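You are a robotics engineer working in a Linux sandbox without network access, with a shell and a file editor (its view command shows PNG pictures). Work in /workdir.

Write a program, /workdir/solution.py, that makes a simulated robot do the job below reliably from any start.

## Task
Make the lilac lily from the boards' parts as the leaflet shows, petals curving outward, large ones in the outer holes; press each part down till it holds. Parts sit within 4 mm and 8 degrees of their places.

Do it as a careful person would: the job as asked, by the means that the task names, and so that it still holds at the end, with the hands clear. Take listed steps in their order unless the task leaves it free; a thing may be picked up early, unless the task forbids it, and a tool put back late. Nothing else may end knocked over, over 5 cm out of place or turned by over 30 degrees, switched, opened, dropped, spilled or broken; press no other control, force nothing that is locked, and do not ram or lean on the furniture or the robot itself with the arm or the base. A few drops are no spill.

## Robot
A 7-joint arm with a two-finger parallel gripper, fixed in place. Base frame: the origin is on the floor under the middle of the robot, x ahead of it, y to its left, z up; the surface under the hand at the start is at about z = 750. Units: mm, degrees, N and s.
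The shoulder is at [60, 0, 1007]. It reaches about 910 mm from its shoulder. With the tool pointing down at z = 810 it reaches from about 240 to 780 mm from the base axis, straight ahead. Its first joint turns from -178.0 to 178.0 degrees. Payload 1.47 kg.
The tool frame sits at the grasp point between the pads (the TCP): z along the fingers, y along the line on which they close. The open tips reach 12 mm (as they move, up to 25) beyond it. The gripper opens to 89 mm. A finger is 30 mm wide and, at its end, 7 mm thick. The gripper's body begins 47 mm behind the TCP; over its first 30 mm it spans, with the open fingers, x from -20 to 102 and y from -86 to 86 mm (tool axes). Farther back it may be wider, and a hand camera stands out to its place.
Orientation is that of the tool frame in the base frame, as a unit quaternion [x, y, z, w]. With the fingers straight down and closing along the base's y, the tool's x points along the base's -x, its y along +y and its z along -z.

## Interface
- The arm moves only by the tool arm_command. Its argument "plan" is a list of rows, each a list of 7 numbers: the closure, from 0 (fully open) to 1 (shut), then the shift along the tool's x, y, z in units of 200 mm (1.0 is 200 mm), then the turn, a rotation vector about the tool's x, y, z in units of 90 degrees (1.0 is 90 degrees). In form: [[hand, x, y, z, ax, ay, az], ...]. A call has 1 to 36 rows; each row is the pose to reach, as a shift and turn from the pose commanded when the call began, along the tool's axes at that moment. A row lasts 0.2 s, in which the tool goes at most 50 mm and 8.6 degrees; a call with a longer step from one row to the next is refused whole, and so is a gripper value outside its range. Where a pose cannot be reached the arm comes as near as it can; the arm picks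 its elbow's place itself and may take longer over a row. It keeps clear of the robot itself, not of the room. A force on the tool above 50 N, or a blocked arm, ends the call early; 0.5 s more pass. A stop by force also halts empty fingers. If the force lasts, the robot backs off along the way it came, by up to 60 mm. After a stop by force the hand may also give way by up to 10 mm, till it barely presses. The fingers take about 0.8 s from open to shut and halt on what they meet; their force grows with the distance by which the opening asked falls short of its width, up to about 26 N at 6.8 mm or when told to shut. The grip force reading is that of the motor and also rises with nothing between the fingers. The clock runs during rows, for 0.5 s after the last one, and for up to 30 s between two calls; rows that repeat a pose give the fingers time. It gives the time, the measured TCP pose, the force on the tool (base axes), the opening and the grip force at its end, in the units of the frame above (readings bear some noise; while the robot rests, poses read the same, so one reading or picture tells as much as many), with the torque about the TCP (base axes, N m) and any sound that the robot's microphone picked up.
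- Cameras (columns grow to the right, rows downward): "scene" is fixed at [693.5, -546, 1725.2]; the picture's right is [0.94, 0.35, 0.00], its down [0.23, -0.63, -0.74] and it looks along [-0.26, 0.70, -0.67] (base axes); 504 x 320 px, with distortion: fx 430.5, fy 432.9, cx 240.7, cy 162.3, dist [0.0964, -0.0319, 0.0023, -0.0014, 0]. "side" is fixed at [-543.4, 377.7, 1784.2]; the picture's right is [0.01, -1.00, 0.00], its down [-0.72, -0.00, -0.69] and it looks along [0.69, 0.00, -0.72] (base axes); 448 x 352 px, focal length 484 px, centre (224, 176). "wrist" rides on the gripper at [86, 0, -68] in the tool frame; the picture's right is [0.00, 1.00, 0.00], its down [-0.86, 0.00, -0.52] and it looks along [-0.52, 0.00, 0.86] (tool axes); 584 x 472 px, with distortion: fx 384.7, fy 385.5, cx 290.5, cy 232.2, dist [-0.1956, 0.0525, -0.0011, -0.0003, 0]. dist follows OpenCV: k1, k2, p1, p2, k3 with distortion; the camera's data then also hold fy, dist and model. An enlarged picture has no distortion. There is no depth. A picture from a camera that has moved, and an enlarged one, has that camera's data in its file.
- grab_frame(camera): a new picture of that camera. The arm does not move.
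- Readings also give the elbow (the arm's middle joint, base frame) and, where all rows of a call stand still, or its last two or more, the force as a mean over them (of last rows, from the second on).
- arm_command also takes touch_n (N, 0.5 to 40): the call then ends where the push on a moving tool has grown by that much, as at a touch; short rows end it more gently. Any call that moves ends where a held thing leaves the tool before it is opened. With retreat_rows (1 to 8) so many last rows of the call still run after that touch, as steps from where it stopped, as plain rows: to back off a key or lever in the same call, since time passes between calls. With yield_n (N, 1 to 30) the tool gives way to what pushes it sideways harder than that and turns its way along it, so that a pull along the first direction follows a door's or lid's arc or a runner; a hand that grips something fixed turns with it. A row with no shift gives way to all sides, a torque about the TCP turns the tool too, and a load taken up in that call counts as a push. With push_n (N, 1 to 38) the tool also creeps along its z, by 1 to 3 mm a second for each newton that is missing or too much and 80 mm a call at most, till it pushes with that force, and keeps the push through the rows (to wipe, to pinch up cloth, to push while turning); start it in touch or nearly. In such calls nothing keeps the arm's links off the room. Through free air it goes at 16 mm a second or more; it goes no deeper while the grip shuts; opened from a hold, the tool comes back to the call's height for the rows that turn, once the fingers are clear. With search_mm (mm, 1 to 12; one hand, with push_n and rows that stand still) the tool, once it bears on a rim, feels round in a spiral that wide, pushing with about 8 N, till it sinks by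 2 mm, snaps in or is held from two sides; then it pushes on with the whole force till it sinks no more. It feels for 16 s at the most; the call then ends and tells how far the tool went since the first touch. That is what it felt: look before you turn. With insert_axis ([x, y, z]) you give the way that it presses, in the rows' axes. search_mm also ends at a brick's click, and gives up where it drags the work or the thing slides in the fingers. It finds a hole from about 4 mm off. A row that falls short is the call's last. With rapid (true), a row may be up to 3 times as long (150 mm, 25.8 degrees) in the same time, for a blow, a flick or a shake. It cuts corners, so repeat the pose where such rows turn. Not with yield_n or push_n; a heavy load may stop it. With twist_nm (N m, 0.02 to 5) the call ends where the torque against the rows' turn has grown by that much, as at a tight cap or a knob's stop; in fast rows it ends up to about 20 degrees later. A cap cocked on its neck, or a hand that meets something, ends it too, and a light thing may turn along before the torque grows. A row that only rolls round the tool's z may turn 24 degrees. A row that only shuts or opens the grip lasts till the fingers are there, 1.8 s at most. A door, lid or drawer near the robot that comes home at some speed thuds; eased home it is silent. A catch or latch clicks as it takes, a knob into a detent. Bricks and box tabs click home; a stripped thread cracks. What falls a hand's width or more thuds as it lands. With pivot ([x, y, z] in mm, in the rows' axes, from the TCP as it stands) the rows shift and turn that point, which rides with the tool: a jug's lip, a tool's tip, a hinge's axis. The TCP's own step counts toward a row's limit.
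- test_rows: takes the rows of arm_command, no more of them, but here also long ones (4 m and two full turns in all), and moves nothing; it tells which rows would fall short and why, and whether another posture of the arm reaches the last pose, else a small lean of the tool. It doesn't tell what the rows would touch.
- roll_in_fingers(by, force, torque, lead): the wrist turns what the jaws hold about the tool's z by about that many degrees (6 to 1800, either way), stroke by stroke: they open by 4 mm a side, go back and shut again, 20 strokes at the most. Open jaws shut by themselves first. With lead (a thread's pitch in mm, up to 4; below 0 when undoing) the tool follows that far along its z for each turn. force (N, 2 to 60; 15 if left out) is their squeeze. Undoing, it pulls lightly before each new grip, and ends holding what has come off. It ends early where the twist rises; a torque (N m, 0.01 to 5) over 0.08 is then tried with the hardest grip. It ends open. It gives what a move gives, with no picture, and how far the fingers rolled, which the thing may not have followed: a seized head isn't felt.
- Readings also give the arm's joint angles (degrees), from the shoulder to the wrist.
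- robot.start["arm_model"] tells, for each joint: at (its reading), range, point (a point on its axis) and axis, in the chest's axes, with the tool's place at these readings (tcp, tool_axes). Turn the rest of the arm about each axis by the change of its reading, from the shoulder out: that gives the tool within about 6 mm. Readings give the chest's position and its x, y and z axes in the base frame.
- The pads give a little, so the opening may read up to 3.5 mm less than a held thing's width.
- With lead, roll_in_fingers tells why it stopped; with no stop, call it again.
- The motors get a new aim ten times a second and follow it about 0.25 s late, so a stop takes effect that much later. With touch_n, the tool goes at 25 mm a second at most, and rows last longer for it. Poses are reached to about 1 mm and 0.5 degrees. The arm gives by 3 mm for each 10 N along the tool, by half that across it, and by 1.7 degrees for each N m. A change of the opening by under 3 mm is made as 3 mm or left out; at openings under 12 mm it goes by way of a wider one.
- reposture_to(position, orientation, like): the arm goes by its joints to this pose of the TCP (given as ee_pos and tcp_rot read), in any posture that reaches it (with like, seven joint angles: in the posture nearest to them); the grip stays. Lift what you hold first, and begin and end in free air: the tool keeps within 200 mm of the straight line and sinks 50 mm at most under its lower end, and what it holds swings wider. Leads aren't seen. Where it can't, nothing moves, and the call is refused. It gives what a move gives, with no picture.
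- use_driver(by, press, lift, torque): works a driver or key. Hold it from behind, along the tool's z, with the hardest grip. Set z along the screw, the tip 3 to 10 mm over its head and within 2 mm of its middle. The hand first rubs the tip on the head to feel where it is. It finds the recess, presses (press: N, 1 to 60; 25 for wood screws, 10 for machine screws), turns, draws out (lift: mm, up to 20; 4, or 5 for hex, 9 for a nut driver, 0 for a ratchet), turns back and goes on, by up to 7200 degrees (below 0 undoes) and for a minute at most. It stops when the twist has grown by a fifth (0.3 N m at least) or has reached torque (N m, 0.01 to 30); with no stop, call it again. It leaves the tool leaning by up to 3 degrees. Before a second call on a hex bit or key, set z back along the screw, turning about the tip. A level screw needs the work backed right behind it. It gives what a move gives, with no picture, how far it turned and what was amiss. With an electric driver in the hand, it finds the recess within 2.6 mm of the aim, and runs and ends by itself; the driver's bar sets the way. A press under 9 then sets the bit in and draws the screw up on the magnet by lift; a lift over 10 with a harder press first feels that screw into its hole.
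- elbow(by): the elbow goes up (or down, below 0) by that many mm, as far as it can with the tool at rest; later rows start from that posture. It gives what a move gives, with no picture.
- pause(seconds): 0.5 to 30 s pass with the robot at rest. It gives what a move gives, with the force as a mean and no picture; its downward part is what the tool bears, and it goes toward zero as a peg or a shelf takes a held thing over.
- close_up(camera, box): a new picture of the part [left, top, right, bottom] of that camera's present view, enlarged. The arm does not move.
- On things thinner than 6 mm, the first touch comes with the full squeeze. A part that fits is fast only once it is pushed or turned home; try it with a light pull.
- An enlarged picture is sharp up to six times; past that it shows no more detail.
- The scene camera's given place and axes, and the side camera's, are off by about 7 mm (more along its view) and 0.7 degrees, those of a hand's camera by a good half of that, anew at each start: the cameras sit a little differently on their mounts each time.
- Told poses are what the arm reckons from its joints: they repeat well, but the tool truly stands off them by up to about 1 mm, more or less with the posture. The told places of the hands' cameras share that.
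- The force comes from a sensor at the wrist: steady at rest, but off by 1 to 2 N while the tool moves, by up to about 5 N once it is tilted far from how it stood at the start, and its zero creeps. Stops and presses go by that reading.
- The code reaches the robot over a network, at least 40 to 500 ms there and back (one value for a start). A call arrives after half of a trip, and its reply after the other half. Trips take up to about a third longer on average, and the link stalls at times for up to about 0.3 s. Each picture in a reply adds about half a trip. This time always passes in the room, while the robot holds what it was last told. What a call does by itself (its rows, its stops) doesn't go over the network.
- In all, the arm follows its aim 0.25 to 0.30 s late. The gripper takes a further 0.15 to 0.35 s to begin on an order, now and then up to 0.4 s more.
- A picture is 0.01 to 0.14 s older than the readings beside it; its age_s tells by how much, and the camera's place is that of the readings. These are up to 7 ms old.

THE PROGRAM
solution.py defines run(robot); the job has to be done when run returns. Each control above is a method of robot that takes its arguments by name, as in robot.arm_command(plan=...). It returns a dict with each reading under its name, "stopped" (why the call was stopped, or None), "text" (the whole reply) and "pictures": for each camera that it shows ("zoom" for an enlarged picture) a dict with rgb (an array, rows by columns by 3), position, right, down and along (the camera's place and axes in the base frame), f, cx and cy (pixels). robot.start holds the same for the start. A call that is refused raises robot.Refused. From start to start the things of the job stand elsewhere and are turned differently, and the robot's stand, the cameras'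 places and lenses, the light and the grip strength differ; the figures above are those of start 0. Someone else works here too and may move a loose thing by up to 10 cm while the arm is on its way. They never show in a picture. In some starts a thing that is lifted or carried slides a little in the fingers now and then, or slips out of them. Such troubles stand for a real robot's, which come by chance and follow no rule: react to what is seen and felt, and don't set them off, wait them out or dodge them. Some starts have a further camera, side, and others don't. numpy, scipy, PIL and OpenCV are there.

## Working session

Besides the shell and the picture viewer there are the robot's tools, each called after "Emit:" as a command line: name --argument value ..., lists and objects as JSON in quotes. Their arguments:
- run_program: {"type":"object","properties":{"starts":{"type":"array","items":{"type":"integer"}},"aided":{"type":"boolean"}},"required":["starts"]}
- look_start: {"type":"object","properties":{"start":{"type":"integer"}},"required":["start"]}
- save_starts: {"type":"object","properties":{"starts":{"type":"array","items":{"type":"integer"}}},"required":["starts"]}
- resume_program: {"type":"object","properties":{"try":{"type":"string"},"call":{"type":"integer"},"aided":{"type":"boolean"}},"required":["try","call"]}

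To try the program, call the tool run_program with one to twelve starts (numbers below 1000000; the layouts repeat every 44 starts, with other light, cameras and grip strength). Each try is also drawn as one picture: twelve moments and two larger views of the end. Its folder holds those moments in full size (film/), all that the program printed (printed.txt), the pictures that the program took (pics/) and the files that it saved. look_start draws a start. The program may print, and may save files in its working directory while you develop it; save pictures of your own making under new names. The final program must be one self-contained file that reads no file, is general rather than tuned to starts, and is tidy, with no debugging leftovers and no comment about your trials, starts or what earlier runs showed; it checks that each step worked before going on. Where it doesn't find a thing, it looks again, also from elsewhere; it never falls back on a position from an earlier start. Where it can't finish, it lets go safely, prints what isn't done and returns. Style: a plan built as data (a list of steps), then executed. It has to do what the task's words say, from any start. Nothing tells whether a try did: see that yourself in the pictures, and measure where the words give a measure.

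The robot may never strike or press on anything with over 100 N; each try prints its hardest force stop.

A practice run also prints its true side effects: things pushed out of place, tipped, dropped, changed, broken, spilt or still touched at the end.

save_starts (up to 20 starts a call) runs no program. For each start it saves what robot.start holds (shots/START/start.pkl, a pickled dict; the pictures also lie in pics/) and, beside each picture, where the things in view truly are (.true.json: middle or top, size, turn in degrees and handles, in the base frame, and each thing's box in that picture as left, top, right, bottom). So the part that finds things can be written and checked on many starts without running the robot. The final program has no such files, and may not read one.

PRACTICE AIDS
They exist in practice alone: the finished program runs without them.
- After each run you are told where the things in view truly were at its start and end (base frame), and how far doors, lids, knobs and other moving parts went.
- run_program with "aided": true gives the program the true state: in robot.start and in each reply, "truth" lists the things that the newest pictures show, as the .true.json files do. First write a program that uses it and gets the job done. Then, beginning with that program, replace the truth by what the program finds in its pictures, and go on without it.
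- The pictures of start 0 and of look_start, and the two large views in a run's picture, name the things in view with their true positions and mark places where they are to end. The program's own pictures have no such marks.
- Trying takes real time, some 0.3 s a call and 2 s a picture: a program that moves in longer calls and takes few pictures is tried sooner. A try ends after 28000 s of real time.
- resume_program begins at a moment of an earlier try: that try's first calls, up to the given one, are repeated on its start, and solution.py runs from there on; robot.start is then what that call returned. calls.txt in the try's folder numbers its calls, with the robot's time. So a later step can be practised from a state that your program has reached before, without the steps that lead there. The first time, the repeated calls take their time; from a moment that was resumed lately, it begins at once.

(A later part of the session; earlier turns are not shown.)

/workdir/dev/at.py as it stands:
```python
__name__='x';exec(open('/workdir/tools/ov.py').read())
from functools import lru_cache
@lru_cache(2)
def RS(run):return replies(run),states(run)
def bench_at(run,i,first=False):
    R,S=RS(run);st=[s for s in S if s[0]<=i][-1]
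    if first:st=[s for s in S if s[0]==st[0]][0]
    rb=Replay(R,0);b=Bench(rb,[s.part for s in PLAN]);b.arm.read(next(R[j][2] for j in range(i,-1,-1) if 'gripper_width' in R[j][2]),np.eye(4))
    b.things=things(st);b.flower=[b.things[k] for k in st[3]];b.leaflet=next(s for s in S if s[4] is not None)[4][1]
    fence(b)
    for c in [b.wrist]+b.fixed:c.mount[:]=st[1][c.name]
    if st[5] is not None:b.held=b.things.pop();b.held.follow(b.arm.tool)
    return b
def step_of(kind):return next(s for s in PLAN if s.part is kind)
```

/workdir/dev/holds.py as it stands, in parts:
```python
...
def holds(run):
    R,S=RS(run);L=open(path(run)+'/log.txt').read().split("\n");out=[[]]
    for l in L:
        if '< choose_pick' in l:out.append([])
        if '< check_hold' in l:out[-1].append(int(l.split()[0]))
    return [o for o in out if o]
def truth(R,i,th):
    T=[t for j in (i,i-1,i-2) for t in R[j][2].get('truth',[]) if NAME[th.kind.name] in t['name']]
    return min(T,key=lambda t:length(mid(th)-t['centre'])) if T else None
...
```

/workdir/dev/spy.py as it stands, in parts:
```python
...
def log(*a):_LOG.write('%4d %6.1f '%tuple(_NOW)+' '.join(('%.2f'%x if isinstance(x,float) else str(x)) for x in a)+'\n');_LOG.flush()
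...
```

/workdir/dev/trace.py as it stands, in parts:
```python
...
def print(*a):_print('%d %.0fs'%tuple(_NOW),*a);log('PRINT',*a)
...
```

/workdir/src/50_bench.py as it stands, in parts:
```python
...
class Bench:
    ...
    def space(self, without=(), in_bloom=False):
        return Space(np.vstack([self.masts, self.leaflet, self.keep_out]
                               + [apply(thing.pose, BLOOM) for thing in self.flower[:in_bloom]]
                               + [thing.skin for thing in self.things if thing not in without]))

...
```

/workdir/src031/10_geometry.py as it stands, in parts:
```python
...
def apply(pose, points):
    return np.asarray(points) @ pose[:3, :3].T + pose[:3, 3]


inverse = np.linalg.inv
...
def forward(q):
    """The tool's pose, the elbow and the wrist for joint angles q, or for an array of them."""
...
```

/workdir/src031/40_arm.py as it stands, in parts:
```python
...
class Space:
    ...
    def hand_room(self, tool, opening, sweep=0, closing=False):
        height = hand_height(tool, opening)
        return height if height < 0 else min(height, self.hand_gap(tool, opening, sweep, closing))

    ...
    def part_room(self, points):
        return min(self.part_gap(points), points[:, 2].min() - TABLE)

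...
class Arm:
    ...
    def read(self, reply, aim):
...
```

Emit:
run_program --starts '[52,1,2,3,5,9,11,12]' --aided true

```text
start 52: the program ran to its end; ended at 1587 s after 1023 calls; force stops 0; side effects: none; picture: runs/031_start52/film.png
truly, at the start (base frame, mm): iron stem holder middle [434.0, 435.0, 775.0], turned -47.0 degrees; green leaf pair middle [549.0, 123.0, 770.0], turned -146.0 degrees; large lily petal middle [47.0, 480.0, 756.0], turned -23.0 degrees; large lily petal middle [201.0, 603.0, 760.0], turned 135.0 degrees; large lily petal middle [260.0, 493.0, 796.0], turned -46.0 degrees; small lily petal middle [315.0, 475.0, 757.0], turned 140.0 degrees; small lily petal middle [237.0, 607.0, 768.0], turned 86.0 degrees; small lily petal middle [129.0, 418.0, 753.0], turned -110.0 degrees; taped lily stem middle [536.0, 252.0, 828.0], turned -33.0 degrees; green lily calyx middle [405.0, 262.0, 769.0], turned 86.0 degrees; white lily stamen bunch middle [626.0, 104.0, 811.0], turned -33.0 degrees; stem board middle [590.0, 177.0, 768.0], turned -33.0 degrees
truly, at the end (base frame, mm): iron stem holder middle [434.0, 435.0, 775.0], turned -47.0 degrees; green leaf pair middle [434.0, 435.0, 857.0], turned -139.0 degrees; large lily petal middle [450.0, 481.0, 955.0], turned -19.0 degrees; large lily petal middle [386.0, 426.0, 955.0], turned 100.0 degrees; large lily petal middle [466.0, 398.0, 955.0], turned -140.0 degrees; small lily petal middle [461.0, 440.0, 961.0], turned -78.0 degrees; small lily petal middle [425.0, 409.0, 961.0], turned 159.0 degrees; small lily petal middle [416.0, 455.0, 961.0], turned 41.0 degrees; taped lily stem middle [434.0, 435.0, 840.0], turned -33.0 degrees; green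 lily calyx middle [434.0, 435.0, 915.0], turned 101.0 degrees; white lily stamen bunch middle [434.0, 435.0, 970.0], turned -29.0 degrees; petal board middle [178.0, 501.0, 763.0], turned -44.0 degrees; lily leaflet middle [521.0, 645.0, 926.0], turned -43.0 degrees
truly, parts that move: glue gun trigger turns from 0 (shut) to 22 (open) degrees: -0 at the start, -0 to -0 on the way, -0 at the end; glue gun switch turns from -12 (shut) to 12 (open) degrees: 12 at the start, 12 to 12 on the way, 12 at the end
280 426s large petal: it did not find the hole
295 450s large petal: it did not find the hole
315 489s large petal: it did not find the hole
771 1193s small petal: it did not find the hole
884 1386s small petal: it was not where it had been seen
1019 1587s The lily is complete.

start 1: the program ran to its end; ended at 1179 s after 856 calls; force stops 0; side effects: none; picture: runs/031_start1/film.png
truly, at the start (base frame, mm): iron stem holder middle [588.0, 317.0, 775.0], turned -131.0 degrees; green leaf pair middle [524.0, 173.0, 762.0], turned -123.0 degrees; large lily petal middle [258.0, 564.0, 762.0], turned -160.0 degrees; large lily petal middle [378.0, 464.0, 757.0], turned 71.0 degrees; large lily petal middle [413.0, 434.0, 757.0], turned -141.0 degrees; small lily petal middle [155.0, 477.0, 753.0], turned 149.0 degrees; small lily petal middle [289.0, 281.0, 753.0], turned -112.0 degrees; small lily petal middle [200.0, 352.0, 753.0], turned 48.0 degrees; taped lily stem middle [660.0, 177.0, 828.0], turned -53.0 degrees; green lily calyx middle [568.0, 1.0, 769.0], turned -118.0 degrees; white lily stamen bunch middle [695.0, 8.0, 811.0], turned -53.0 degrees; petal board middle [279.0, 407.0, 763.0], turned -45.0 degrees
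truly, at the end (base frame, mm): iron stem holder middle [588.0, 314.0, 775.0], turned -127.0 degrees; green leaf pair middle [588.0, 314.0, 857.0], turned -115.0 degrees; large lily petal middle [582.0, 362.0, 955.0], turned 8.0 degrees; large lily petal middle [549.0, 285.0, 955.0], turned 126.0 degrees; large lily petal middle [633.0, 294.0, 955.0], turned -114.0 degrees; small lily petal middle [591.0, 287.0, 961.0], turned -174.0 degrees; small lily petal middle [563.0, 324.0, 961.0], turned 69.0 degrees; small lily petal middle [610.0, 330.0, 961.0], turned -54.0 degrees; taped lily stem middle [588.0, 314.0, 840.0], turned -48.0 degrees; green lily calyx middle [588.0, 314.0, 915.0], turned -115.0 degrees; white lily stamen bunch middle [588.0, 314.0, 970.0], turned 67.0 degrees; petal board middle [283.0, 410.0, 763.0], turned -45.0 degrees; lily leaflet middle [632.0, 562.0, 926.0], turned -42.0 degrees
698 948s stamen bunch: it could not be lined up
731 996s stamen bunch: it did not snap in
760 1037s stamen bunch: it did not snap in
854 1178s The lily is complete.

start 2: the program ran to its end; ended at 1138 s after 1057 calls; force stops 0; side effects: none; picture: runs/031_start2/film.png
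truly, at the start (base frame, mm): iron stem holder middle [452.0, 334.0, 775.0], turned 82.0 degrees; green leaf pair middle [636.0, 104.0, 770.0], turned 79.0 degrees; large lily petal middle [202.0, 473.0, 765.0], turned 68.0 degrees; large lily petal middle [277.0, 488.0, 760.0], turned -143.0 degrees; large lily petal middle [317.0, 417.0, 766.0], turned 4.0 degrees; small lily petal middle [212.0, 303.0, 753.0], turned 59.0 degrees; small lily petal middle [127.0, 392.0, 757.0], turned -171.0 degrees; small lily petal middle [280.0, 289.0, 753.0], turned -70.0 degrees; taped lily stem middle [513.0, 201.0, 828.0], turned -48.0 degrees; green lily calyx middle [457.0, 150.0, 777.0], turned -155.0 degrees; white lily stamen bunch middle [562.0, 35.0, 811.0], turned -48.0 degrees; stem board middle [546.0, 114.0, 768.0], turned -48.0 degrees; lily leaflet middle [552.0, 629.0, 926.0], turned -44.0 degrees; petal board middle [220.0, 418.0, 763.0], turned -37.0 degrees
truly, at the end (base frame, mm): iron stem holder middle [452.0, 335.0, 775.0], turned 82.0 degrees; green leaf pair middle [452.0, 334.0, 857.0], turned 93.0 degrees; large lily petal middle [479.0, 294.0, 955.0], turned -146.0 degrees; large lily petal middle [474.0, 378.0, 955.0], turned -26.0 degrees; large lily petal middle [404.0, 332.0, 955.0], turned 93.0 degrees; small lily petal middle [479.0, 336.0, 961.0], turned -86.0 degrees; small lily petal middle [440.0, 310.0, 961.0], turned 153.0 degrees; small lily petal middle [437.0, 357.0, 961.0], turned 34.0 degrees; taped lily stem middle [452.0, 335.0, 840.0], turned -39.0 degrees; green lily calyx middle [452.0, 335.0, 915.0], turned -148.0 degrees; white lily stamen bunch middle [452.0, 335.0, 970.0], turned -77.0 degrees; petal board middle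 [222.0, 420.0, 763.0], turned -37.0 degrees; lily leaflet middle [552.0, 629.0, 926.0], turned -44.0 degrees
truly, parts that move: glue gun switch turns from -12 (shut) to 12 (open) degrees: 12 at the start, 12 to 12 on the way, 12 at the end; glue gun trigger turns from 0 (shut) to 22 (open) degrees: -0 at the start, -0 to -0 on the way, -0 at the end
392 422s large petal: it is not in the fingers
780 836s small petal: it is not in the fingers
870 935s small petal: it is not in the fingers
1045 1138s The lily is complete.

start 3: the program ran to its end; ended at 808 s after 710 calls; force stops 0; side effects: none; picture: runs/031_start3/film.png
truly, at the start (base frame, mm): iron stem holder middle [436.0, 462.0, 775.0], turned 26.0 degrees; green leaf pair middle [682.0, 160.0, 770.0], turned 98.0 degrees; large lily petal middle [124.0, 660.0, 768.0], turned -64.0 degrees; large lily petal middle [198.0, 584.0, 766.0], turned 104.0 degrees; large lily petal middle [302.0, 539.0, 796.0], turned -43.0 degrees; small lily petal middle [100.0, 544.0, 756.0], turned -111.0 degrees; small lily petal middle [168.0, 679.0, 757.0], turned -135.0 degrees; small lily petal middle [167.0, 464.0, 757.0], turned 28.0 degrees; taped lily stem middle [555.0, 283.0, 828.0], turned -46.0 degrees; green lily calyx middle [491.0, 336.0, 769.0], turned 162.0 degrees; white lily stamen bunch middle [610.0, 119.0, 811.0], turned -46.0 degrees; stem board middle [591.0, 197.0, 768.0], turned -46.0 degrees
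truly, at the end (base frame, mm): iron stem holder middle [436.0, 462.0, 775.0], turned 25.0 degrees; green leaf pair middle [436.0, 463.0, 857.0], turned 106.0 degrees; large lily petal middle [401.0, 497.0, 955.0], turned 45.0 degrees; large lily petal middle [424.0, 415.0, 955.0], turned 165.0 degrees; large lily petal middle [483.0, 475.0, 955.0], turned -75.0 degrees; small lily petal middle [443.0, 489.0, 961.0], turned -16.0 degrees; small lily petal middle [455.0, 443.0, 961.0], turned -136.0 degrees; small lily petal middle [410.0, 455.0, 961.0], turned 105.0 degrees; taped lily stem middle [436.0, 462.0, 840.0], turned -38.0 degrees; green lily calyx middle [436.0, 462.0, 915.0], turned 166.0 degrees; white lily stamen bunch middle [436.0, 462.0, 970.0], turned -78.0 degrees; petal board middle [218.0, 561.0, 763.0], turned -44.0 degrees
truly, parts that move: glue gun trigger turns from 0 (shut) to 22 (open) degrees: -0 at the start, -0 to -0 on the way, -0 at the end
566 647s small petal: the fingers met something
710 808s The lily is complete.

start 5: the program ran to its end; ended at 1230 s after 886 calls; force stops 0; side effects: none; picture: runs/031_start5/film.png
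truly, at the start (base frame, mm): iron stem holder middle [538.0, 346.0, 775.0], turned -29.0 degrees; green leaf pair middle [716.0, -15.0, 762.0], turned 34.0 degrees; large lily petal middle [245.0, 545.0, 759.0], turned -66.0 degrees; large lily petal middle [285.0, 461.0, 796.0], turned -52.0 degrees; large lily petal middle [355.0, 419.0, 760.0], turned -148.0 degrees; small lily petal middle [139.0, 564.0, 753.0], turned 159.0 degrees; small lily petal middle [234.0, 379.0, 768.0], turned 174.0 degrees; small lily petal middle [283.0, 343.0, 760.0], turned 27.0 degrees; taped lily stem middle [597.0, 209.0, 828.0], turned -51.0 degrees; green lily calyx middle [677.0, 171.0, 777.0], turned 107.0 degrees; white lily stamen bunch middle [637.0, 40.0, 811.0], turned -51.0 degrees; stem board middle [625.0, 120.0, 768.0], turned -51.0 degrees; petal board middle [247.0, 431.0, 763.0], turned -51.0 degrees; lily leaflet middle [605.0, 599.0, 926.0], turned -48.0 degrees
truly, at the end (base frame, mm): iron stem holder middle [538.0, 347.0, 775.0], turned -29.0 degrees; green leaf pair middle [538.0, 347.0, 857.0], turned 42.0 degrees; large lily petal middle [491.0, 337.0, 955.0], turned 102.0 degrees; large lily petal middle [570.0, 310.0, 955.0], turned -139.0 degrees; large lily petal middle [553.0, 393.0, 955.0], turned -18.0 degrees; small lily petal middle [520.0, 367.0, 961.0], turned 42.0 degrees; small lily petal middle [565.0, 352.0, 961.0], turned -80.0 degrees; small lily petal middle [530.0, 321.0, 961.0], turned 163.0 degrees; taped lily stem middle [538.0, 347.0, 840.0], turned -38.0 degrees; green lily calyx middle [538.0, 347.0, 915.0], turned 102.0 degrees; white lily stamen bunch middle [538.0, 347.0, 970.0], turned -43.0 degrees; stem board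 middle [624.0, 120.0, 768.0], turned -51.0 degrees
truly, parts that move: glue gun trigger turns from 0 (shut) to 22 (open) degrees: -0 at the start, -0 to -0 on the way, -0 at the end
271 367s large petal: it did not find the hole
426 577s small petal: it is not in the fingers
451 616s small petal: it is not in the fingers
465 636s small petal: it sits askew in the fingers
479 654s small petal: it is not in the fingers
546 752s small petal: it is not in the fingers
695 972s small petal: it is not in the fingers
877 1230s The lily is complete.

start 9: the program ran to its end; ended at 915 s after 842 calls; force stops 0; side effects: none; picture: runs/031_start9/film.png
truly, at the start (base frame, mm): iron stem holder middle [466.0, -249.0, 775.0], turned -10.0 degrees; green leaf pair middle [525.0, -527.0, 770.0], turned -130.0 degrees; large lily petal middle [440.0, 84.0, 796.0], turned -85.0 degrees; large lily petal middle [446.0, 9.0, 796.0], turned -85.0 degrees; large lily petal middle [409.0, -56.0, 765.0], turned 14.0 degrees; small lily petal middle [388.0, 199.0, 753.0], turned 51.0 degrees; small lily petal middle [295.0, 44.0, 768.0], turned -166.0 degrees; small lily petal middle [289.0, 2.0, 753.0], turned -158.0 degrees; taped lily stem middle [506.0, -414.0, 828.0], turned -93.0 degrees; green lily calyx middle [399.0, -512.0, 777.0], turned 69.0 degrees; white lily stamen bunch middle [424.0, -566.0, 811.0], turned -93.0 degrees; petal board middle [398.0, 6.0, 763.0], turned -85.0 degrees; lily leaflet middle [701.0, -112.0, 926.0], turned -89.0 degrees
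truly, at the end (base frame, mm): iron stem holder middle [466.0, -249.0, 775.0], turned -10.0 degrees; green leaf pair middle [466.0, -249.0, 857.0], turned -135.0 degrees; large lily petal middle [419.0, -262.0, 955.0], turned 104.0 degrees; large lily petal middle [478.0, -202.0, 955.0], turned -15.0 degrees; large lily petal middle [500.0, -284.0, 955.0], turned -136.0 degrees; small lily petal middle [492.0, -242.0, 961.0], turned -75.0 degrees; small lily petal middle [447.0, -230.0, 961.0], turned 45.0 degrees; small lily petal middle [459.0, -275.0, 961.0], turned 163.0 degrees; taped lily stem middle [466.0, -249.0, 840.0], turned -87.0 degrees; green lily calyx middle [466.0, -249.0, 915.0], turned -15.0 degrees; white lily stamen bunch middle [466.0, -249.0, 970.0], turned -96.0 degrees; lily leaflet middle [705.0, -111.0, 926.0], turned -89.0 degrees; petal board middle [396.0, 8.0, 763.0], turned -84.0 degrees
truly, parts that move: glue gun switch turns from -12 (shut) to 12 (open) degrees: 12 at the start, 12 to 12 on the way, 12 at the end; glue gun trigger turns from 0 (shut) to 22 (open) degrees: -0 at the start, -0 to -0 on the way, -0 at the end
578 644s small petal: it is not in the fingers
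647 719s small petal: it is not in the fingers
715 792s small petal: it did not find the hole
840 915s The lily is complete.

start 11: the program ran to its end; ended at 759 s after 729 calls; force stops 0; side effects: none; picture: runs/031_start11/film.png
truly, at the start (base frame, mm): iron stem holder middle [472.0, 289.0, 775.0], turned -147.0 degrees; green leaf pair middle [686.0, 201.0, 762.0], turned 130.0 degrees; large lily petal middle [186.0, 387.0, 764.0], turned 133.0 degrees; large lily petal middle [315.0, 318.0, 755.0], turned 134.0 degrees; large lily petal middle [235.0, 560.0, 757.0], turned 99.0 degrees; small lily petal middle [168.0, 465.0, 802.0], turned -50.0 degrees; small lily petal middle [102.0, 451.0, 757.0], turned 53.0 degrees; small lily petal middle [386.0, 470.0, 753.0], turned -102.0 degrees; taped lily stem middle [576.0, 206.0, 828.0], turned -45.0 degrees; green lily calyx middle [696.0, 83.0, 777.0], turned -72.0 degrees; white lily stamen bunch middle [635.0, 43.0, 811.0], turned -45.0 degrees; stem board middle [614.0, 121.0, 768.0], turned -45.0 degrees
truly, at the end (base frame, mm): iron stem holder middle [472.0, 289.0, 775.0], turned -147.0 degrees; green leaf pair middle [472.0, 289.0, 857.0], turned 137.0 degrees; large lily petal middle [459.0, 336.0, 955.0], turned 14.0 degrees; large lily petal middle [519.0, 277.0, 955.0], turned -106.0 degrees; large lily petal middle [438.0, 254.0, 955.0], turned 135.0 degrees; small lily petal middle [491.0, 309.0, 961.0], turned -45.0 degrees; small lily petal middle [445.0, 296.0, 961.0], turned 76.0 degrees; small lily petal middle [479.0, 263.0, 961.0], turned -166.0 degrees; taped lily stem middle [472.0, 289.0, 840.0], turned -40.0 degrees; green lily calyx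 middle [472.0, 289.0, 915.0], turned -103.0 degrees; white lily stamen bunch middle [472.0, 289.0, 970.0], turned -48.0 degrees; stem board middle [613.0, 121.0, 768.0], turned -45.0 degrees
truly, parts that move: glue gun trigger turns from 0 (shut) to 22 (open) degrees: -0 at the start, -0 to -0 on the way, -0 at the end
465 487s small petal: it sits askew in the fingers
725 759s The lily is complete.

start 12: the program ran to its end; ended at 1221 s after 1078 calls; force stops 0; side effects: none; picture: runs/031_start12/film.png
truly, at the start (base frame, mm): iron stem holder middle [469.0, 422.0, 775.0], turned -50.0 degrees; green leaf pair middle [794.0, 195.0, 762.0], turned -82.0 degrees; large lily petal middle [164.0, 526.0, 754.0], turned 60.0 degrees; large lily petal middle [259.0, 693.0, 757.0], turned 100.0 degrees; large lily petal middle [304.0, 648.0, 760.0], turned -157.0 degrees; small lily petal middle [305.0, 536.0, 767.0], turned -78.0 degrees; small lily petal middle [211.0, 498.0, 753.0], turned -137.0 degrees; small lily petal middle [305.0, 416.0, 757.0], turned 135.0 degrees; taped lily stem middle [553.0, 282.0, 828.0], turned -21.0 degrees; green lily calyx middle [719.0, 39.0, 769.0], turned -169.0 degrees; white lily stamen bunch middle [673.0, 157.0, 811.0], turned -21.0 degrees; petal board middle [278.0, 544.0, 763.0], turned -47.0 degrees
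truly, at the end (base frame, mm): iron stem holder middle [470.0, 422.0, 775.0], turned -50.0 degrees; green leaf pair middle [469.0, 422.0, 857.0], turned 178.0 degrees; large lily petal middle [512.0, 445.0, 955.0], turned -62.0 degrees; large lily petal middle [468.0, 373.0, 955.0], turned 178.0 degrees; large lily petal middle [428.0, 448.0, 955.0], turned 58.0 degrees; small lily petal middle [493.0, 407.0, 961.0], turned -122.0 degrees; small lily petal middle [470.0, 449.0, 961.0], turned 1.0 degrees; small lily petal middle [445.0, 409.0, 961.0], turned 117.0 degrees; taped lily stem middle [470.0, 422.0, 840.0], turned -20.0 degrees; green lily calyx middle [470.0, 422.0, 915.0], turned 178.0 degrees; white lily stamen bunch middle [469.0, 422.0, 970.0], turned 26.0 degrees; stem board middle [627.0, 220.0, 768.0], turned -22.0 degrees
487 533s small petal: it sits askew in the fingers
564 625s small petal: it was not where it had been seen
588 658s small petal: it is not in the fingers
601 678s small petal: it was not where it had been seen
704 789s small petal: it is not in the fingers
727 818s small petal: it is not in the fingers
749 846s small petal: it is not in the fingers
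770 879s small petal: it could not be lined up
778 886s small petal: it could not be lined up
786 892s small petal: it could not be lined up
1075 1221s The lily is complete.
```

```bash
cd /workdir
cp -r src src031b; python tools/tr.py '031*' > /tmp/tr.txt; grep -E '^==|!|=> F' /tmp/tr.txt | grep -v 'REST => F up[^!]*$' | sed 's/ petal: it//g; s/The lily is complete.//' | cut -c1-330
```

```text
== 031_start1
659 stamen c26 up[-1 0 100] h[0 0 105] w19.8 t0: 21.1/28.0 m.68 [0 0 1 0 0 3] |678 HOME !698 stamen bunch: it could not be lined up |701 HOME 20.5/28.0 m.57 [-8 0 6 2 48 2] press SEARCH press F10@722 press F14@726 F9@727 F7@728 !731 stamen bunch: it did not snap in |735 HOME press F8@750 press F14@755 F8@756 !760 stamen bunch: i
791 stamen c73 up[16 98 12] h[6 22 108] w19.8 t29: 21.7/27.7 m.82 [0 0 0 -1 0 0] |811 HOME press SNAP F10@826 => T up[0 0 100] ***1156.8s !854 
== 031_start11
666 stamen c25 up[0 0 100] h[0 0 105] w19.8 t0: 20.8/27.6 m.77 [0 0 1 0 0 0] |685 HOME press SNAP F8@700 => T up[0 0 100] ***749.0s !725 
== 031_start12
508 small c62 up[90 -38 20] h[19 10 67] w11.6 t31: 4.8/26.5 m.81 [-3 -1 -2 3 10 -2] |528 STAND => F up[14 -24 96]
552 small c59 up[71 -5 70] h[14 9 64] w11.6 t7: !564 small was not where it had been seen
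564 small c117 up[-1 81 -58] h[2 54 82] w7.4 t30: LEFT !588 small is not in the fingers
588 small c151 up[-83 -50 23] h[-27 8 61] w10.8 t1: !601 small was not where it had been seen
678 small c84 up[0 92 -39] h[5 50 88] w11.7 t30: 3.3/25.2 m [0 0 0 0 0 0] !704 small is not in the fingers
704 small c81 up[1 97 -25] h[-8 49 89] w7.8 t38: LEFT !727 small is not in the fingers
727 small c85 up[0 97 -25] h[-10 48 87] w11.1 t38: !749 small is not in the fingers
1011 stamen c24 up[0 0 100] h[0 0 105] w20.0 t0: 20.5/28.4 m.79 [-1 0 1 0 0 -2] |1031 HOME press SEARCH press SNAP F8@1049 => T up[0 0 100] ***1210.0s !1075 
== 031_start2
359 large c18 up[-11 -11 99] h[0 22 72] w37.3 t9: 17.0/27.7 m.89 [-1 0 2 2 1 2] !392 large is not in the fingers
609 small c56 up[0 -11 99] h[0 3 88] w27.1 t24: 12.9/27.4 m.93 [0 0 1 -1 0 0] |632 HOME 12.9/27.7 m.65 [2 0 2 -1 -4 0] press SEARCH press SNAP F10@651 => F up[-2 -4 100]
743 small c62 up[-4 -10 100] h[0 13 92] w27.1 t10: 12.9/28.2 m.93 [-1 -1 1 0 0 1] !780 small is not in the fingers
836 small c63 up[-3 -11 99] h[0 12 94] w27.1 t7: 12.9/27.6 m.93 [0 1 1 4 0 -1] !870 small is not in the fingers
987 stamen c29 up[0 0 100] h[0 0 105] w19.8 t0: 21.1/27.8 m.75 [0 0 2 0 0 1] |1005 HOME press SNAP F9@1020 => T up[0 0 100] ***1127.6s !1045 
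== 031_start3
547 small c84 up[-79 -53 32] h[-15 4 53] w9.7 t20: !566 small petal: the fingers met something
650 stamen c27 up[0 0 100] h[0 0 105] w20.0 t0: 21.1/28.1 m.66 [0 0 0 -1 0 3] |670 HOME press SNAP F9@685 => T up[0 0 100] ***796.5s !710 
== 031_start5
241 large c85 up[-79 -49 36] h[-17 15 53] w11.8 t32: 4.8/26.3 m.78 [3 -1 2 -4 -18 7] |260 STAND press !271 large did not find the hole |274 STAND => T up[-2 -11 99]
400 small c84 up[-33 -92 22] h[0 -12 80] w27.1 t25: LEFT !426 small is not in the fingers
426 small c84 up[-8 -92 38] h[0 -8 85] w27.1 t9: LEFT !451 small is not in the fingers
451 small c87 up[21 -86 47] h[0 -8 85] w27.1 t12: !465 small sits askew in the fingers !479 small is not in the fingers
513 small c67 up[-83 -51 21] h[-17 10 66] w11.6 t32: 4.5/25.7 m.79 [-1 -1 1 -3 -1 5] !546 small is not in the fingers
668 small c68 up[-82 -51 26] h[-16 -13 6] w9.2 t0: 2.6/24.5 m [0 0 0 0 0 0] !695 small is not in the fingers
818 stamen c21 up[0 0 100] h[0 0 105] w19.8 t0: 20.8/28.1 m.61 [1 1 1 0 -1 -1] |837 HOME press SNAP F10@852 => T up[0 0 100] ***1215.0s !877 
== 031_start52
205 large c60 up[-82 -22 52] h[-14 25 62] w13.3 t20: 5.2/27.0 m.88 [-1 0 1 -2 5 1] |223 STAND => F up[45 -14 88]
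250 large c83 up[-85 -26 45] h[-14 38 69] w14.8 t35: 6.0/26.5 m.76 [0 0 -2 -1 3 2] |270 STAND press 6.0/27.0 m.58 [0 0 -2 -1 -1 2] !280 large did not find the hole |283 STAND press SEARCH !295 large did not find the hole |298 STAND press SEARCH !315 large did not find the hole |321 REST 6.0/27.4 m.74 [-2 -1 -5 -1 6 2] => F up[-9
474 large c87 up[92 -22 32] h[16 21 58] w12.2 t10: 5.2/26.2 m.85 [1 0 -2 0 -3 -1] |492 STAND => F up[17 6 98]
740 small c53 up[-1 -6 100] h[0 13 92] w27.1 t12: 12.7/27.3 m.91 [-1 0 1 -1 1 -1] |758 HOME 12.7/28.2 m.71 [-5 0 2 -1 8 -1] !771 small did not find the hole |774 HOME 12.7/27.7 m.71 [-4 0 0 -1 5 -1] 12.7/27.5 m.80 [-1 0 1 -1 1 -1] press SNAP F10@789 => T up[0 0 100] ***1235.9s
870 small c63 up[90 -40 20] h[22 11 69] w11.6 t31: !884 small was not where it had been seen
959 stamen c26 up[0 0 100] h[0 0 105] w19.8 t0: 20.8/28.1 m.78 [0 0 1 -1 0 0] |979 HOME press SNAP F10@994 => T up[0 0 100] ***1570.4s !1019 
== 031_start9
545 small c70 up[-1 -5 100] h[0 12 94] w27.1 t3: 12.8/26.2 m.89 [1 2 1 4 0 -4] !578 small is not in the fingers
614 small c64 up[1 -12 99] h[0 7 90] w27.1 t8: 13.2/25.5 m.81 [0 0 0 0 0 1] !647 small is not in the fingers
683 small c82 up[4 -11 99] h[0 8 94] w27.1 t24: 13.2/25.9 m.94 [0 1 0 0 0 -2] |702 HOME 13.2/25.8 m.69 [-5 1 -2 0 12 -2] !715 small did not find the hole |720 STAND 13.2/25.5 m.63 [0 1 0 0 1 -2] => T up[-2 -6 100]
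782 stamen c31 up[0 -1 100] h[0 0 105] w19.8 t1: 20.8/26.2 m.60 [0 0 0 0 0 1] |801 HOME press SNAP F9@816 => T up[0 0 100] ***905.8s !840 
```

```bash
cd /workdir; python tools/lg.py 031_start1 672 792 | grep -v -E "confirm|find_again| r1 " | cut -c1-150
```

```text
674 in_hand 0.68 sc 0.95 stamen bunch err[-0.1 -0.2 -0.5] tilt 1/1 yaw -51/-53
678 > line_up calyx [0 0 20] final=True up [0 0 100] yaw 180
681 in_hand 0.29 sc 0.98 stamen bunch err[-1.8 46.2 -2.8] tilt 47/19 yaw -49/-51
685 r10 {touch_n: 4} [586.5 316.8 1091.4] F [-0.1 -0.9 -0.6] w 21.10 27.80 TOUCH
688 in_hand 0.26 sc 0.99 stamen bunch err[-0.7 52.4 -5.5] tilt 50/25 yaw -47/-50
689 r9 {touch_n: 4} [586.7 315.9 1081.3] F [-2 -0.4 0.4] w 20.80 28.30 TOUCH
692 in_hand 0.31 sc 0.98 stamen bunch err[-3.5 52.2 -10.6] tilt 45/30 yaw -49/-48
693 r7 {touch_n: 4} [587.5 315.7 1079.9] F [-1 -0.5 -0.6] w 20.80 27.60 TOUCH
696 in_hand 0.33 sc 0.98 stamen bunch err[-1.8 39.6 -22.5] tilt 20/35 yaw -55/-46
697 r7 {touch_n: 4} [588.1 316.4 1075.1] F [0.5 -0.1 -0.5] w 20.80 27.70 TOUCH
698 PRINT stamen bunch: it could not be lined up
701 > line_up calyx [0 0 20] final=True up [0 0 100] yaw 180
704 in_hand 0.31 sc 0.98 stamen bunch err[-1.7 16.7 -14.9] tilt 20/42 yaw -53/-41
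705 r9 {touch_n: 4} [588.5 313.5 1050.6] F [1.6 -0.8 2.6] w 20.50 28.00
708 in_hand 0.57 sc 0.99 stamen bunch err[-0.2 3.7 -5.9] tilt 48/49 yaw -44/-35
708 < check_hold [-7.6 -0.3 5.9 1.6 47.6 2.3]
709 r7 {touch_n: 4} [588.6 304.6 1047.2] F [3.3 -1.6 2.8] w 20.50 27.50
712 in_hand 0.26 sc 0.99 stamen bunch err[-6.3 38.2 -24.8] tilt 1/45 yaw -54/-33
712 < check_hold [-7.6 -0.3 5.9 1.6 47.6 2.3]
714 r10 {touch_n: 3} [587.7 305 1039.2] F [1.5 -1.2 -0.4] w 20.50 28.00 TOUCH
714 < lower False h 19.9
715 r6 {push_n: 6.8} [588.3 305.1 1033.7] F [1 -0.6 1.9] w 20.10 28.10
716 r6 {push_n: 6.8, search_mm: 4} [589.6 306.5 1014.8] F [0.7 -0.1 0.1] w 20.10 28.00 stopped in row 6: it sank and bears again, or is held from t
719 in_hand 0.03 stamen bunch err[-4.1 20.7 -41.5] tilt 47/79 yaw -43/-4
719 < check_hold [-7.6 -0.3 5.9 1.6 47.6 2.3]
719 < insert [1.6 -0.8 -4.4]
721 r6 {push_n: 16.8} [591.2 306 1006.9] F [-0.5 -1.9 13.2] w 20.10 27.50
725 r6 {push_n: 24.8} [591.8 306.4 1004.9] F [-2.5 -2.6 23.2] w 20.10 27.90
731 PRINT stamen bunch: it did not snap in
735 > line_up calyx [0 0 20] final=True up [0 0 100] yaw 135
738 in_hand 0.16 sc 0.97 stamen bunch err[30.4 40.7 -63] tilt 2/93 yaw -100/-33
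738 < check_hold [-7.6 -0.3 5.9 1.6 47.6 2.3]
742 in_hand 0.20 sc 0.98 stamen bunch err[30.7 42.6 -61.9] tilt 1/93 yaw -99/-33
742 < check_hold [-7.6 -0.3 5.9 1.6 47.6 2.3]
747 in_hand 0.26 sc 0.99 stamen bunch err[30.7 41.7 -61.4] tilt 1/93 yaw -99/-33
747 < check_hold [-7.6 -0.3 5.9 1.6 47.6 2.3]
747 < insert [-0.4 0 9.3]
749 r6 {push_n: 15.4} [584.2 306.5 1006.6] F [0.8 -1.1 13.7] w 20.10 28.40
754 r6 {push_n: 23.4} [584.6 306.5 1004.9] F [0.5 -0.9 22] w 20.10 28.10
760 PRINT stamen bunch: it did not snap in
765 > line_up stem board [-85 35 19] final=False up [0 0 100] yaw -40
768 in_hand 0.04 sc 0.86 stamen bunch err[27.3 46 -47] tilt 0/88 yaw -93/-32
768 < check_hold [-7.6 -0.3 5.9 1.6 47.6 2.3]
773 in_hand 0.04 sc 0.90 stamen bunch err[26.8 45.9 -49.8] tilt 0/88 yaw -93/-32
773 < check_hold [-7.6 -0.3 5.9 1.6 47.6 2.3]
773 < insert [0.3 -0.2 8.2]
783 fit inspect 0.07 stamen bunch err[43.6 90.9 48.3] tilt 4/83 yaw -89/-34
791 fit inspect 0.01 stamen bunch err[36.1 91.1 58.5] tilt 3/83 yaw -94/-34
791 fit find_parts 0.03 [2.9 4 -0.4 10.5 12.6 -13.1] stamen bunch err[77.8 -71.7 47.2] tilt 17/83 yaw -66/-34
791 < inspect False [-1.6 -10.3 0.2 -2.6 2 -0.9] up [-3.5 -4.5 99.8] cpu 6.1
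791 < choose_pick stamen bunch@[584 45 757] cost 73/22 up [15 98 11] hold [5.9 22 107] z [-21 -79 -57] w 19 open 28 tilt 29
```

```bash
cd /workdir; python tools/lg.py 031_start1 670 686 v | cut -c1-170; python tools/ov.py 3 0.8 031_start1:679,680,681
```

```text
670 r3 [694.8 6.4 876.2] F [0.4 -0.5 -0.4] w 21.10 27.90
671 r5 [694.4 6.4 924.3] F [0.1 -0.4 -0.8] w 21.10 28.00
674 in_hand 0.68 sc 0.95 stamen bunch@[695.4 9 818.5] err[-0.1 -0.2 -0.5] tilt 1/1 yaw -51/-53
674 < check_hold [-0.2 -0.1 1.1 0.5 0.2 2.7]
676 < find_again holder@[587.6 316.6 749.2] err[-0.5 -0.4 -0.8] tilt 0/0 yaw 2/-131
677 . swing [28.1 14.5 3.9 77.9 -0.7 87.8 116.6] dq 40 dt 5 off 2
678 . swing [29.2 35.9 3.6 45.2 -1.6 99.7 116.7] dq 31 dt 1.7 off 2
678 > line_up calyx [0 0 20] final=True up [0 0 100] yaw 180
681 in_hand 0.29 sc 0.98 stamen bunch@[577.5 385.9 1007.6] err[-1.8 46.2 -2.8] tilt 47/19 yaw -49/-51
681 < check_hold [-0.2 -0.1 1.1 0.5 0.2 2.7]
681 fit confirm 0.44 [3.1 -0.4 -0.2 0 0.1 0.5] small@[599.2 320.7 916.7] err[-2 -0.6 -0.6] tilt 1/2 yaw -56/-56
684 < find_again holder@[592.1 315.5 749] err[4.1 0.6 -1] tilt 0/0 yaw 3/-129 cpu 4.5
685 r10 {touch_n: 4} [586.5 316.8 1091.4] F [-0.1 -0.9 -0.6] w 21.10 27.80 TOUCH
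```

View /workdir/view/m.png

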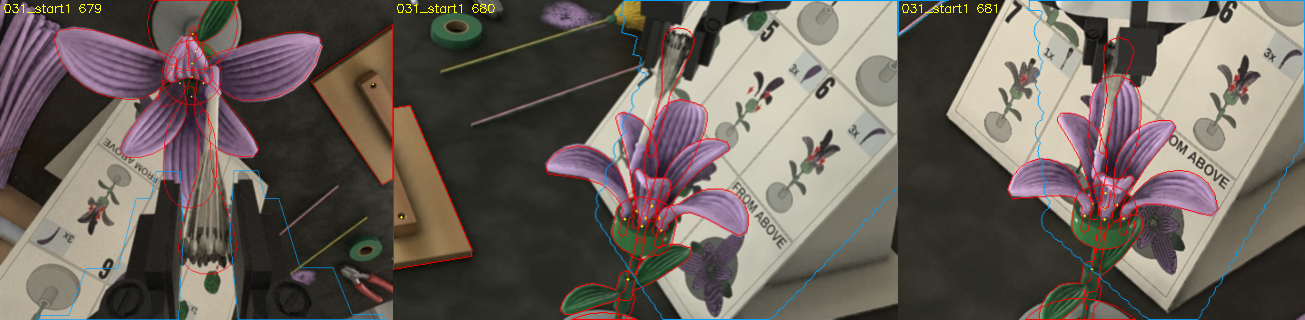

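```bash
cd /workdir; cat > /tmp/t3.py <<'E'
import sys;sys.argv=['x']
exec(open('/workdir/dev/holds.py').read())
run='031_start1';R,S=RS(run);b=bench_at(run,676);sp=b.space();load=apply(inverse(b.held.tool),b.held.skin)
qa=np.array(R[677][2]['joint angles']);qb=np.array(R[678][2]['joint angles'])
print(R[678][2]['text'][:300], R[678][2]['ft_force'])
for q in np.linspace(qa,qb,25):
    t=forward(q)[0];P=apply(t,load);print(t[:3,3],'foot',P[P[:,2].argmin()],'part %.1f part5 %.1f hand %.1f'%(sp.part_room(P),sp.part_room(P[::5]),sp.hand_room(t,21,closing=True)))
print(truth(R,681,b.held))
E
OMP_NUM_THREADS=1 python /tmp/t3.py
```

```text
time_s: 926.8
ee_pos: [584.3, 317.3, 1096.0]
tcp_rot: [0.738, -0.674, -0.007, 0.005]
ft_force: [-3.9, -0.7, 3.7]
wrist_torque: [-0.14, 0.38, -0.1]
gripper_width: 20.8
gripper_force: 28.1
joint angles: [29.2, 35.9, 3.6, 45.2, -1.6, 99.7, 116.7]
elbow: [245.0, 107.0, 1214.1]
chest position: [-0.4, 0.2 [-3.9, -0.7, 3.7]
[ 524.9  283.9 1093.8] foot [523.5 284.3 987.9] part 0.8 part5 0.8 hand 20.0
[ 528.   285.7 1094.7] foot [526.5 286.1 988.8] part 1.1 part5 1.1 hand 20.0
[ 531.   287.4 1095.4] foot [529.5 287.9 989.6] part 0.1 part5 1.2 hand 20.0
[ 534.   289.2 1096.1] foot [532.4 289.6 990.3] part 1.3 part5 2.2 hand 20.0
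[ 536.9  290.9 1096.8] foot [535.3 291.3 990.9] part 3.2 part5 3.3 hand 20.0
[ 539.8  292.5 1097.4] foot [538.2 293.  991.5] part 4.4 part5 4.9 hand 20.0
[ 542.7  294.2 1097.9] foot [542.4 296.1 992. ] part 5.8 part5 6.6 hand 20.0
[ 545.5  295.7 1098.3] foot [545.1 297.7 992.4] part 7.6 part5 8.4 hand 20.0
[ 548.2  297.3 1098.7] foot [548.5 299.2 992.8] part 9.2 part5 10.2 hand 20.0
[ 550.9  298.8 1099. ] foot [551.2 300.7 993.1] part 10.9 part5 11.8 hand 20.0
[ 553.6  300.3 1099.2] foot [553.8 302.2 993.3] part 12.4 part5 13.4 hand 20.0
[ 556.2  301.8 1099.4] foot [557.7 302.1 993.5] part 12.5 part5 12.5 hand 20.0
[ 558.7  303.2 1099.5] foot [560.2 303.5 993.6] part 10.6 part5 10.6 hand 20.0
[ 561.2  304.5 1099.5] foot [562.6 304.9 993.6] part 9.1 part5 9.1 hand 20.0
[ 563.6  305.9 1099.5] foot [565.  306.2 993.6] part 8.2 part5 8.2 hand 20.0
[ 566.   307.2 1099.4] foot [567.4 307.5 993.5] part 7.6 part5 7.6 hand 20.0
[ 568.3  308.4 1099.2] foot [569.7 308.8 993.3] part 7.1 part5 7.1 hand 20.0
[ 570.6  309.7 1099. ] foot [571.9 310.  993.1] part 7.2 part5 7.2 hand 20.0
[ 572.8  310.9 1098.7] foot [574.  311.1 992.8] part 7.7 part5 8.1 hand 20.0
[ 575.   312.  1098.3] foot [576.2 312.3 992.5] part 8.6 part5 9.4 hand 20.0
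[ 577.1  313.1 1097.9] foot [578.2 313.4 992. ] part 9.6 part5 10.7 hand 20.0
[ 579.1  314.2 1097.4] foot [580.2 314.4 991.6] part 10.9 part5 12.3 hand 20.0
[ 581.1  315.2 1096.9] foot [582.1 315.4 991. ] part 12.4 part5 13.9 hand 20.0
[ 583.   316.2 1096.3] foot [584.  316.4 990.4] part 13.9 part5 15.6 hand 20.0
[ 584.9  317.2 1095.6] foot [585.8 317.3 989.8] part 15.4 part5 16.7 hand 20.0
{'name': 'white lily stamen bunch', 'centre': [583.0, 302.0, 1046.0], 'size': [22.0, 21.0, 105.0], 'yaw': -51.0, 'tilt': 19, 'foot_top_z': [991.0, 1100.0]}
```

```bash
cd /workdir; cat > /tmp/t4.py <<'E'
import re,glob
for d in sorted(glob.glob('/workdir/runs/03[01]_start*')):
    L=open(d+'/log.txt').read().split('\n');o=[];tl=0
    for i,l in enumerate(L):
        m=re.search(r"push_n': ([\d.]+)",l)
        if m and float(m[1])>10 and '< lower' in L[i-1]:
            f=re.search(r'F \[(.*?)\]',L[i-2])[1].split()[2]
            o.append('%s/%s%s%s'%(L[i-1].split()[-1],f,'T' if 'touch' in L[i-2].split(' w ')[1] else '','' if 'snap' in l else '!'))
    print(d[-10:],' '.join(o))
E
python /tmp/t4.py; python tools/lg.py 031_start12 749 800 | grep -v -E "confirm|find_again" | cut -c1-170
```

```text
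30_start16 1.5/1.6 1.8/2.4 2.5/2.9 2.8/1.1 3.9/0.5 2.2/3.3 0.1/0.2 2.3/0.4 1.9/0.1
30_start29 1.4/2.8 2.0/0.8 -0.0/0.3! 2.1/3.4 1.3/3.3 3.3/0.9 4.2/1.3 2.7/0.9 2.0/3.1 2.9/0.5
030_start4 0.9/0.5 2.1/3. 2.0/2.8 2.5/2.8 2.3/2.8 1.7/2.6 3.2/1. 1.1/1.4 0.2/-0.2
030_start8 0.6/0.7 1.6/0.5 1.4/0.8 1.4/2.5
031_start1 1.1/0.4 2.1/0.6 3.7/0.5 3.9/1. 1.8/1.9 2.7/0.5 4.0/0.6 2.0/1.9 -0.1/-0.6! -1.0/-0.8! 1.8/1.9
31_start11 1.5/0.5 1.6/2.6 3.0/1.2 1.9/3.1 2.7/2.7 2.4/1.1 3.0/0.7 1.8/0.2 1.7/0.2
31_start12 1.4/1.5 1.4/1.6 1.6/1.3 1.8/2.5 1.7/2.3 1.5/2. 2.4/3.1 2.0/2.2 9.4/0.4
031_start2 1.3/0.4 1.9/3.4 1.7/3.7 1.9/0.6 2.0/1.1 2.0/2.9 1.1/3.9 1.9/3.3 2.4/3.8 1.3/3.3
031_start3 1.4/0.8 1.8/0.9 1.7/2.6 1.6/2.1 2.2/3.3 3.1/5.7 1.9/2.4 -0.2/0.5 2.6/4.2
031_start5 2.1/0.7 1.3/3. 2.1/3.2 1.8/3.4 1.4/1.9 1.6/2.7 0.2/0.2 0.9/1.5 2.0/2.2
31_start52 1.3/0.3 1.5/1.1 1.7/2.3 2.5/0.1 1.8/0. 1.2/0.4 0.9/1.5 -0.1/-0.3 1.4/1.6
031_start9 1.1/2.1 2.1/6.3 2.2/3.5 0.5/1.2 2.1/3.5 2.4/3.8 2.0/4.3 2.6/2.6 1.7/2.
749 PRINT small: it is not in the fingers
749 < choose_pick small@[459 168 763] cost 78/34 up [0.8 96 -25] hold [-11 46 84] z [61 -75 24] w 13 open 29 tilt 38 cpu 3.6
757 r1 [551.7 143 789] F [2.4 -0.7 3.3] w 5.90 26.60
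758 r3 [552.2 142.5 789.6] F [2.1 -1.1 4.4] w 4.80 25.90
765 > line_up board [-191 22 1.9] final=False up [-95 28 -9.5] yaw 1
766 r4 {touch_n: 4} [157.5 655.9 816] F [1.5 0.1 1.7] w 3.30 25.20 TOUCH
767 r4 {touch_n: 4} [157.4 656.2 816] F [1.8 0.1 1.6] w 3.30 24.80 TOUCH
768 r4 {touch_n: 4} [157.2 656.6 815.8] F [1.6 -0.1 1.4] w 3.30 24.70 TOUCH
769 r4 {touch_n: 4} [157.4 656.7 815] F [1.3 0.4 0.9] w 3.30 24.90 TOUCH
770 PRINT small: it could not be lined up
773 > line_up board [-191 22 1.9] final=False up [-95 28 -9.5] yaw 1
774 r4 {touch_n: 4} [158 655.7 815.1] F [1.4 -0.3 2.3] w 3.30 25.50 TOUCH
775 r4 {touch_n: 4} [158.5 656.2 814.8] F [1.6 0.6 1.1] w 3.30 24.70 TOUCH
776 r4 {touch_n: 4} [157.6 656.4 815] F [1.3 0.1 1.7] w 3.30 24.80 TOUCH
777 r4 {touch_n: 4} [157.7 656.6 814.9] F [1.7 -0.2 2.2] w 3.30 24.60 TOUCH
778 PRINT small: it could not be lined up
781 > line_up board [-191 22 1.9] final=False up [-95 28 -9.5] yaw 1
782 r4 {touch_n: 4} [157.6 656.6 814.5] F [1.5 0.5 1.2] w 3.30 24.80 TOUCH
783 r4 {touch_n: 4} [157.8 657 814.5] F [1.4 -0.1 1.5] w 3.30 25.30 TOUCH
784 r4 {touch_n: 4} [157.2 656.8 813.9] F [1.3 0 2.1] w 3.30 24.90 TOUCH
785 r4 {touch_n: 4} [158.3 656.7 814.4] F [1.8 0.1 2.2] w 3.30 25.30 TOUCH
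786 PRINT small: it could not be lined up
790 > line_up board [-221 20 1.9] final=False up [0.1 96 -25] yaw 90
792 r4 {touch_n: 4} [154.4 681.6 798.1] F [0.8 -0.7 -0.1] w 3.30 25.00 TOUCH
792 < lower False h 9.0
798 fit inspect 0.91 small err[-0.5 -0.2 -1.1] tilt 104/105 yaw 14/14
798 < inspect False [36.6 -2.6 0.5 -0.5 -28.6 7.9] up [1.1 96.9 -24.5]
798 < choose_pick small@[134 778 762] cost 148/46 up [1.1 96 -24] hold [0 38 79] z [0 -100 -0] w 26 open 41 tilt 14
```

```bash
cd /workdir; for d in runs/03[01]_start*; do awk -v d=$d '/> line_up/{f=1} /touch_n.: 3/||/< lower/||/PRINT/{f=0} {if(f&&p&&!/< lower/)print d,p; p=""} f&&/touch_n.: 4/&&/touch/&&/stopped/{p=$1}' $d/log.txt; done | tr '\n' ' '; python tools/lg.py 031_start5 400 480 | grep -v -E "confirm|find_again|swing" | cut -c1-170
```

```text
runs/031_start1 685 runs/031_start1 689 runs/031_start1 693 runs/031_start1 697 runs/031_start12 766 runs/031_start12 767 runs/031_start12 768 runs/031_start12 769 runs/031_start12 774 runs/031_start12 775 runs/031_start12 776 runs/031_start12 777 runs/031_start12 782 runs/031_start12 783 runs/031_start12 784 runs/031_start12 785 400 fit inspect 0.68 small err[0.2 -0.2 -0.4] tilt 0/0 yaw 41/42
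400 < inspect True [0.2 1.1 0.2 0.4 0.2 -0.4] up [-0.4 0.8 100]
400 < carry_out ======== small None cpu 8.1
400 < choose_pick small@[237 425 773] cost 84/25 up [-33 -91 21] hold [0 -11 79] z [0 86 -50] w 27 open 41 tilt 25
409 r1 [219.3 348.6 801.2] F [-0.7 -0.1 0.9] w 0.00 15.50 LEFT
415 in_hand 0.17 sc 0.48 small err[-21.6 13.4 82.3] tilt 118/67 yaw 177/168
417 > look_again (array([231 , 368.7, 770]), 300)
426 PRINT small: it is not in the fingers
426 < choose_pick small@[256 417 765] cost 84/24 up [-8.2 -92 37] hold [0 -7.9 85] z [0 86 -50] w 27 open 41 tilt 9
434 r1 [237 344.1 806] F [0.4 0.9 0.6] w 0.00 18.00 LEFT
440 in_hand 0.13 sc 0.48 small err[-8.5 -0.3 61.6] tilt 68/62 yaw 168/169
442 > look_again (array([244.7, 366.7, 770]), 300)
451 PRINT small: it is not in the fingers
451 < choose_pick small@[262 417 759] cost 87/24 up [20 -85 47] hold [0 -7.9 85] z [0 86 -50] w 27 open 35 tilt 12
465 in_hand 0.25 sc 0.48 small err[3.1 -1.2 0.8] tilt 63/63 yaw 171/167
465 PRINT small: it sits askew in the fingers
470 > look_again (array([256.7, 366.6, 770]), 300)
479 PRINT small: it is not in the fingers
479 < choose_pick small@[183 415 770] cost 81/41 up [-1.3 96 -25] hold [5.1 49 90] z [-37 -88 -27] w 7.9 open 17 tilt 38 cpu 2.9
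```

```bash
cd /workdir; python tools/lg.py 031_start5 400 416 v | cut -c1-150; python tools/ov.py 3 0.8 031_start5:403,404,405,428,429,430
```

```text
400 fit confirm 0.76 [0 -0.1 0 0 0 0.1] small@[531.1 355.5 916.8] err[0.7 -0.1 0] tilt 1/0 yaw 42/42
400 fit inspect 0.68 small@[530.4 354.9 916.5] err[0.2 -0.2 -0.4] tilt 0/0 yaw 41/42
400 < inspect True [0.2 1.1 0.2 0.4 0.2 -0.4] up [-0.4 0.8 100]
400 < carry_out ======== small None cpu 8.1
400 < choose_pick small@[237 425 773] err[-1.1 3 0.2] tilt 77/77 yaw 173/173 cost 84/25 up [-33 -91 21] hold [0 -11 79] z [0 86 -50] w 27 open 41 tilt
401 . swing [35.9 15.6 2.8 85.6 13.8 79.5 84.1] dq 13 dt 5.1 off 0
402 . swing [84.6 -21.5 -15 162 -50.3 25.9 26.7] dq 76 dt 3.4 off 3
405 fit pick_up 0.89 [0.8 -3.7 -0.1 -0.1 0 -0.8] small@[239 421.6 773.1] err[-0.2 -0.8 0] tilt 77/77 yaw 173/173
406 r1 [195.1 334.8 865] F [0.5 0.7 0] w 41.30 0.10
407 r2 [207.6 340.6 833] F [0.2 0.5 -0.1] w 41.30 0.20
408 r9 {touch_n: 5} [220.3 349.6 801.8] F [1.1 0.9 0] w 41.30 0.00
409 r1 [219.3 348.6 801.2] F [-0.7 -0.1 0.9] w 0.00 15.50 LEFT
410 r3 [219.2 348.5 801.3] F [0.1 0.2 0.6] w 0.00 15.40
411 r3 [219.9 348.5 813.2] F [0.2 0.7 -0.2] w 0.00 15.00
412 r5 [219.6 348.5 860.9] F [0.4 0.8 -0.2] w 0.00 14.70
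415 in_hand 0.17 sc 0.48 small@[213.7 416.1 882.7] err[-21.6 13.4 82.3] tilt 118/67 yaw 177/168
416 r1 [219.8 348.7 861.8] F [0.8 0.7 -0.2] w 32.00 0.00
```

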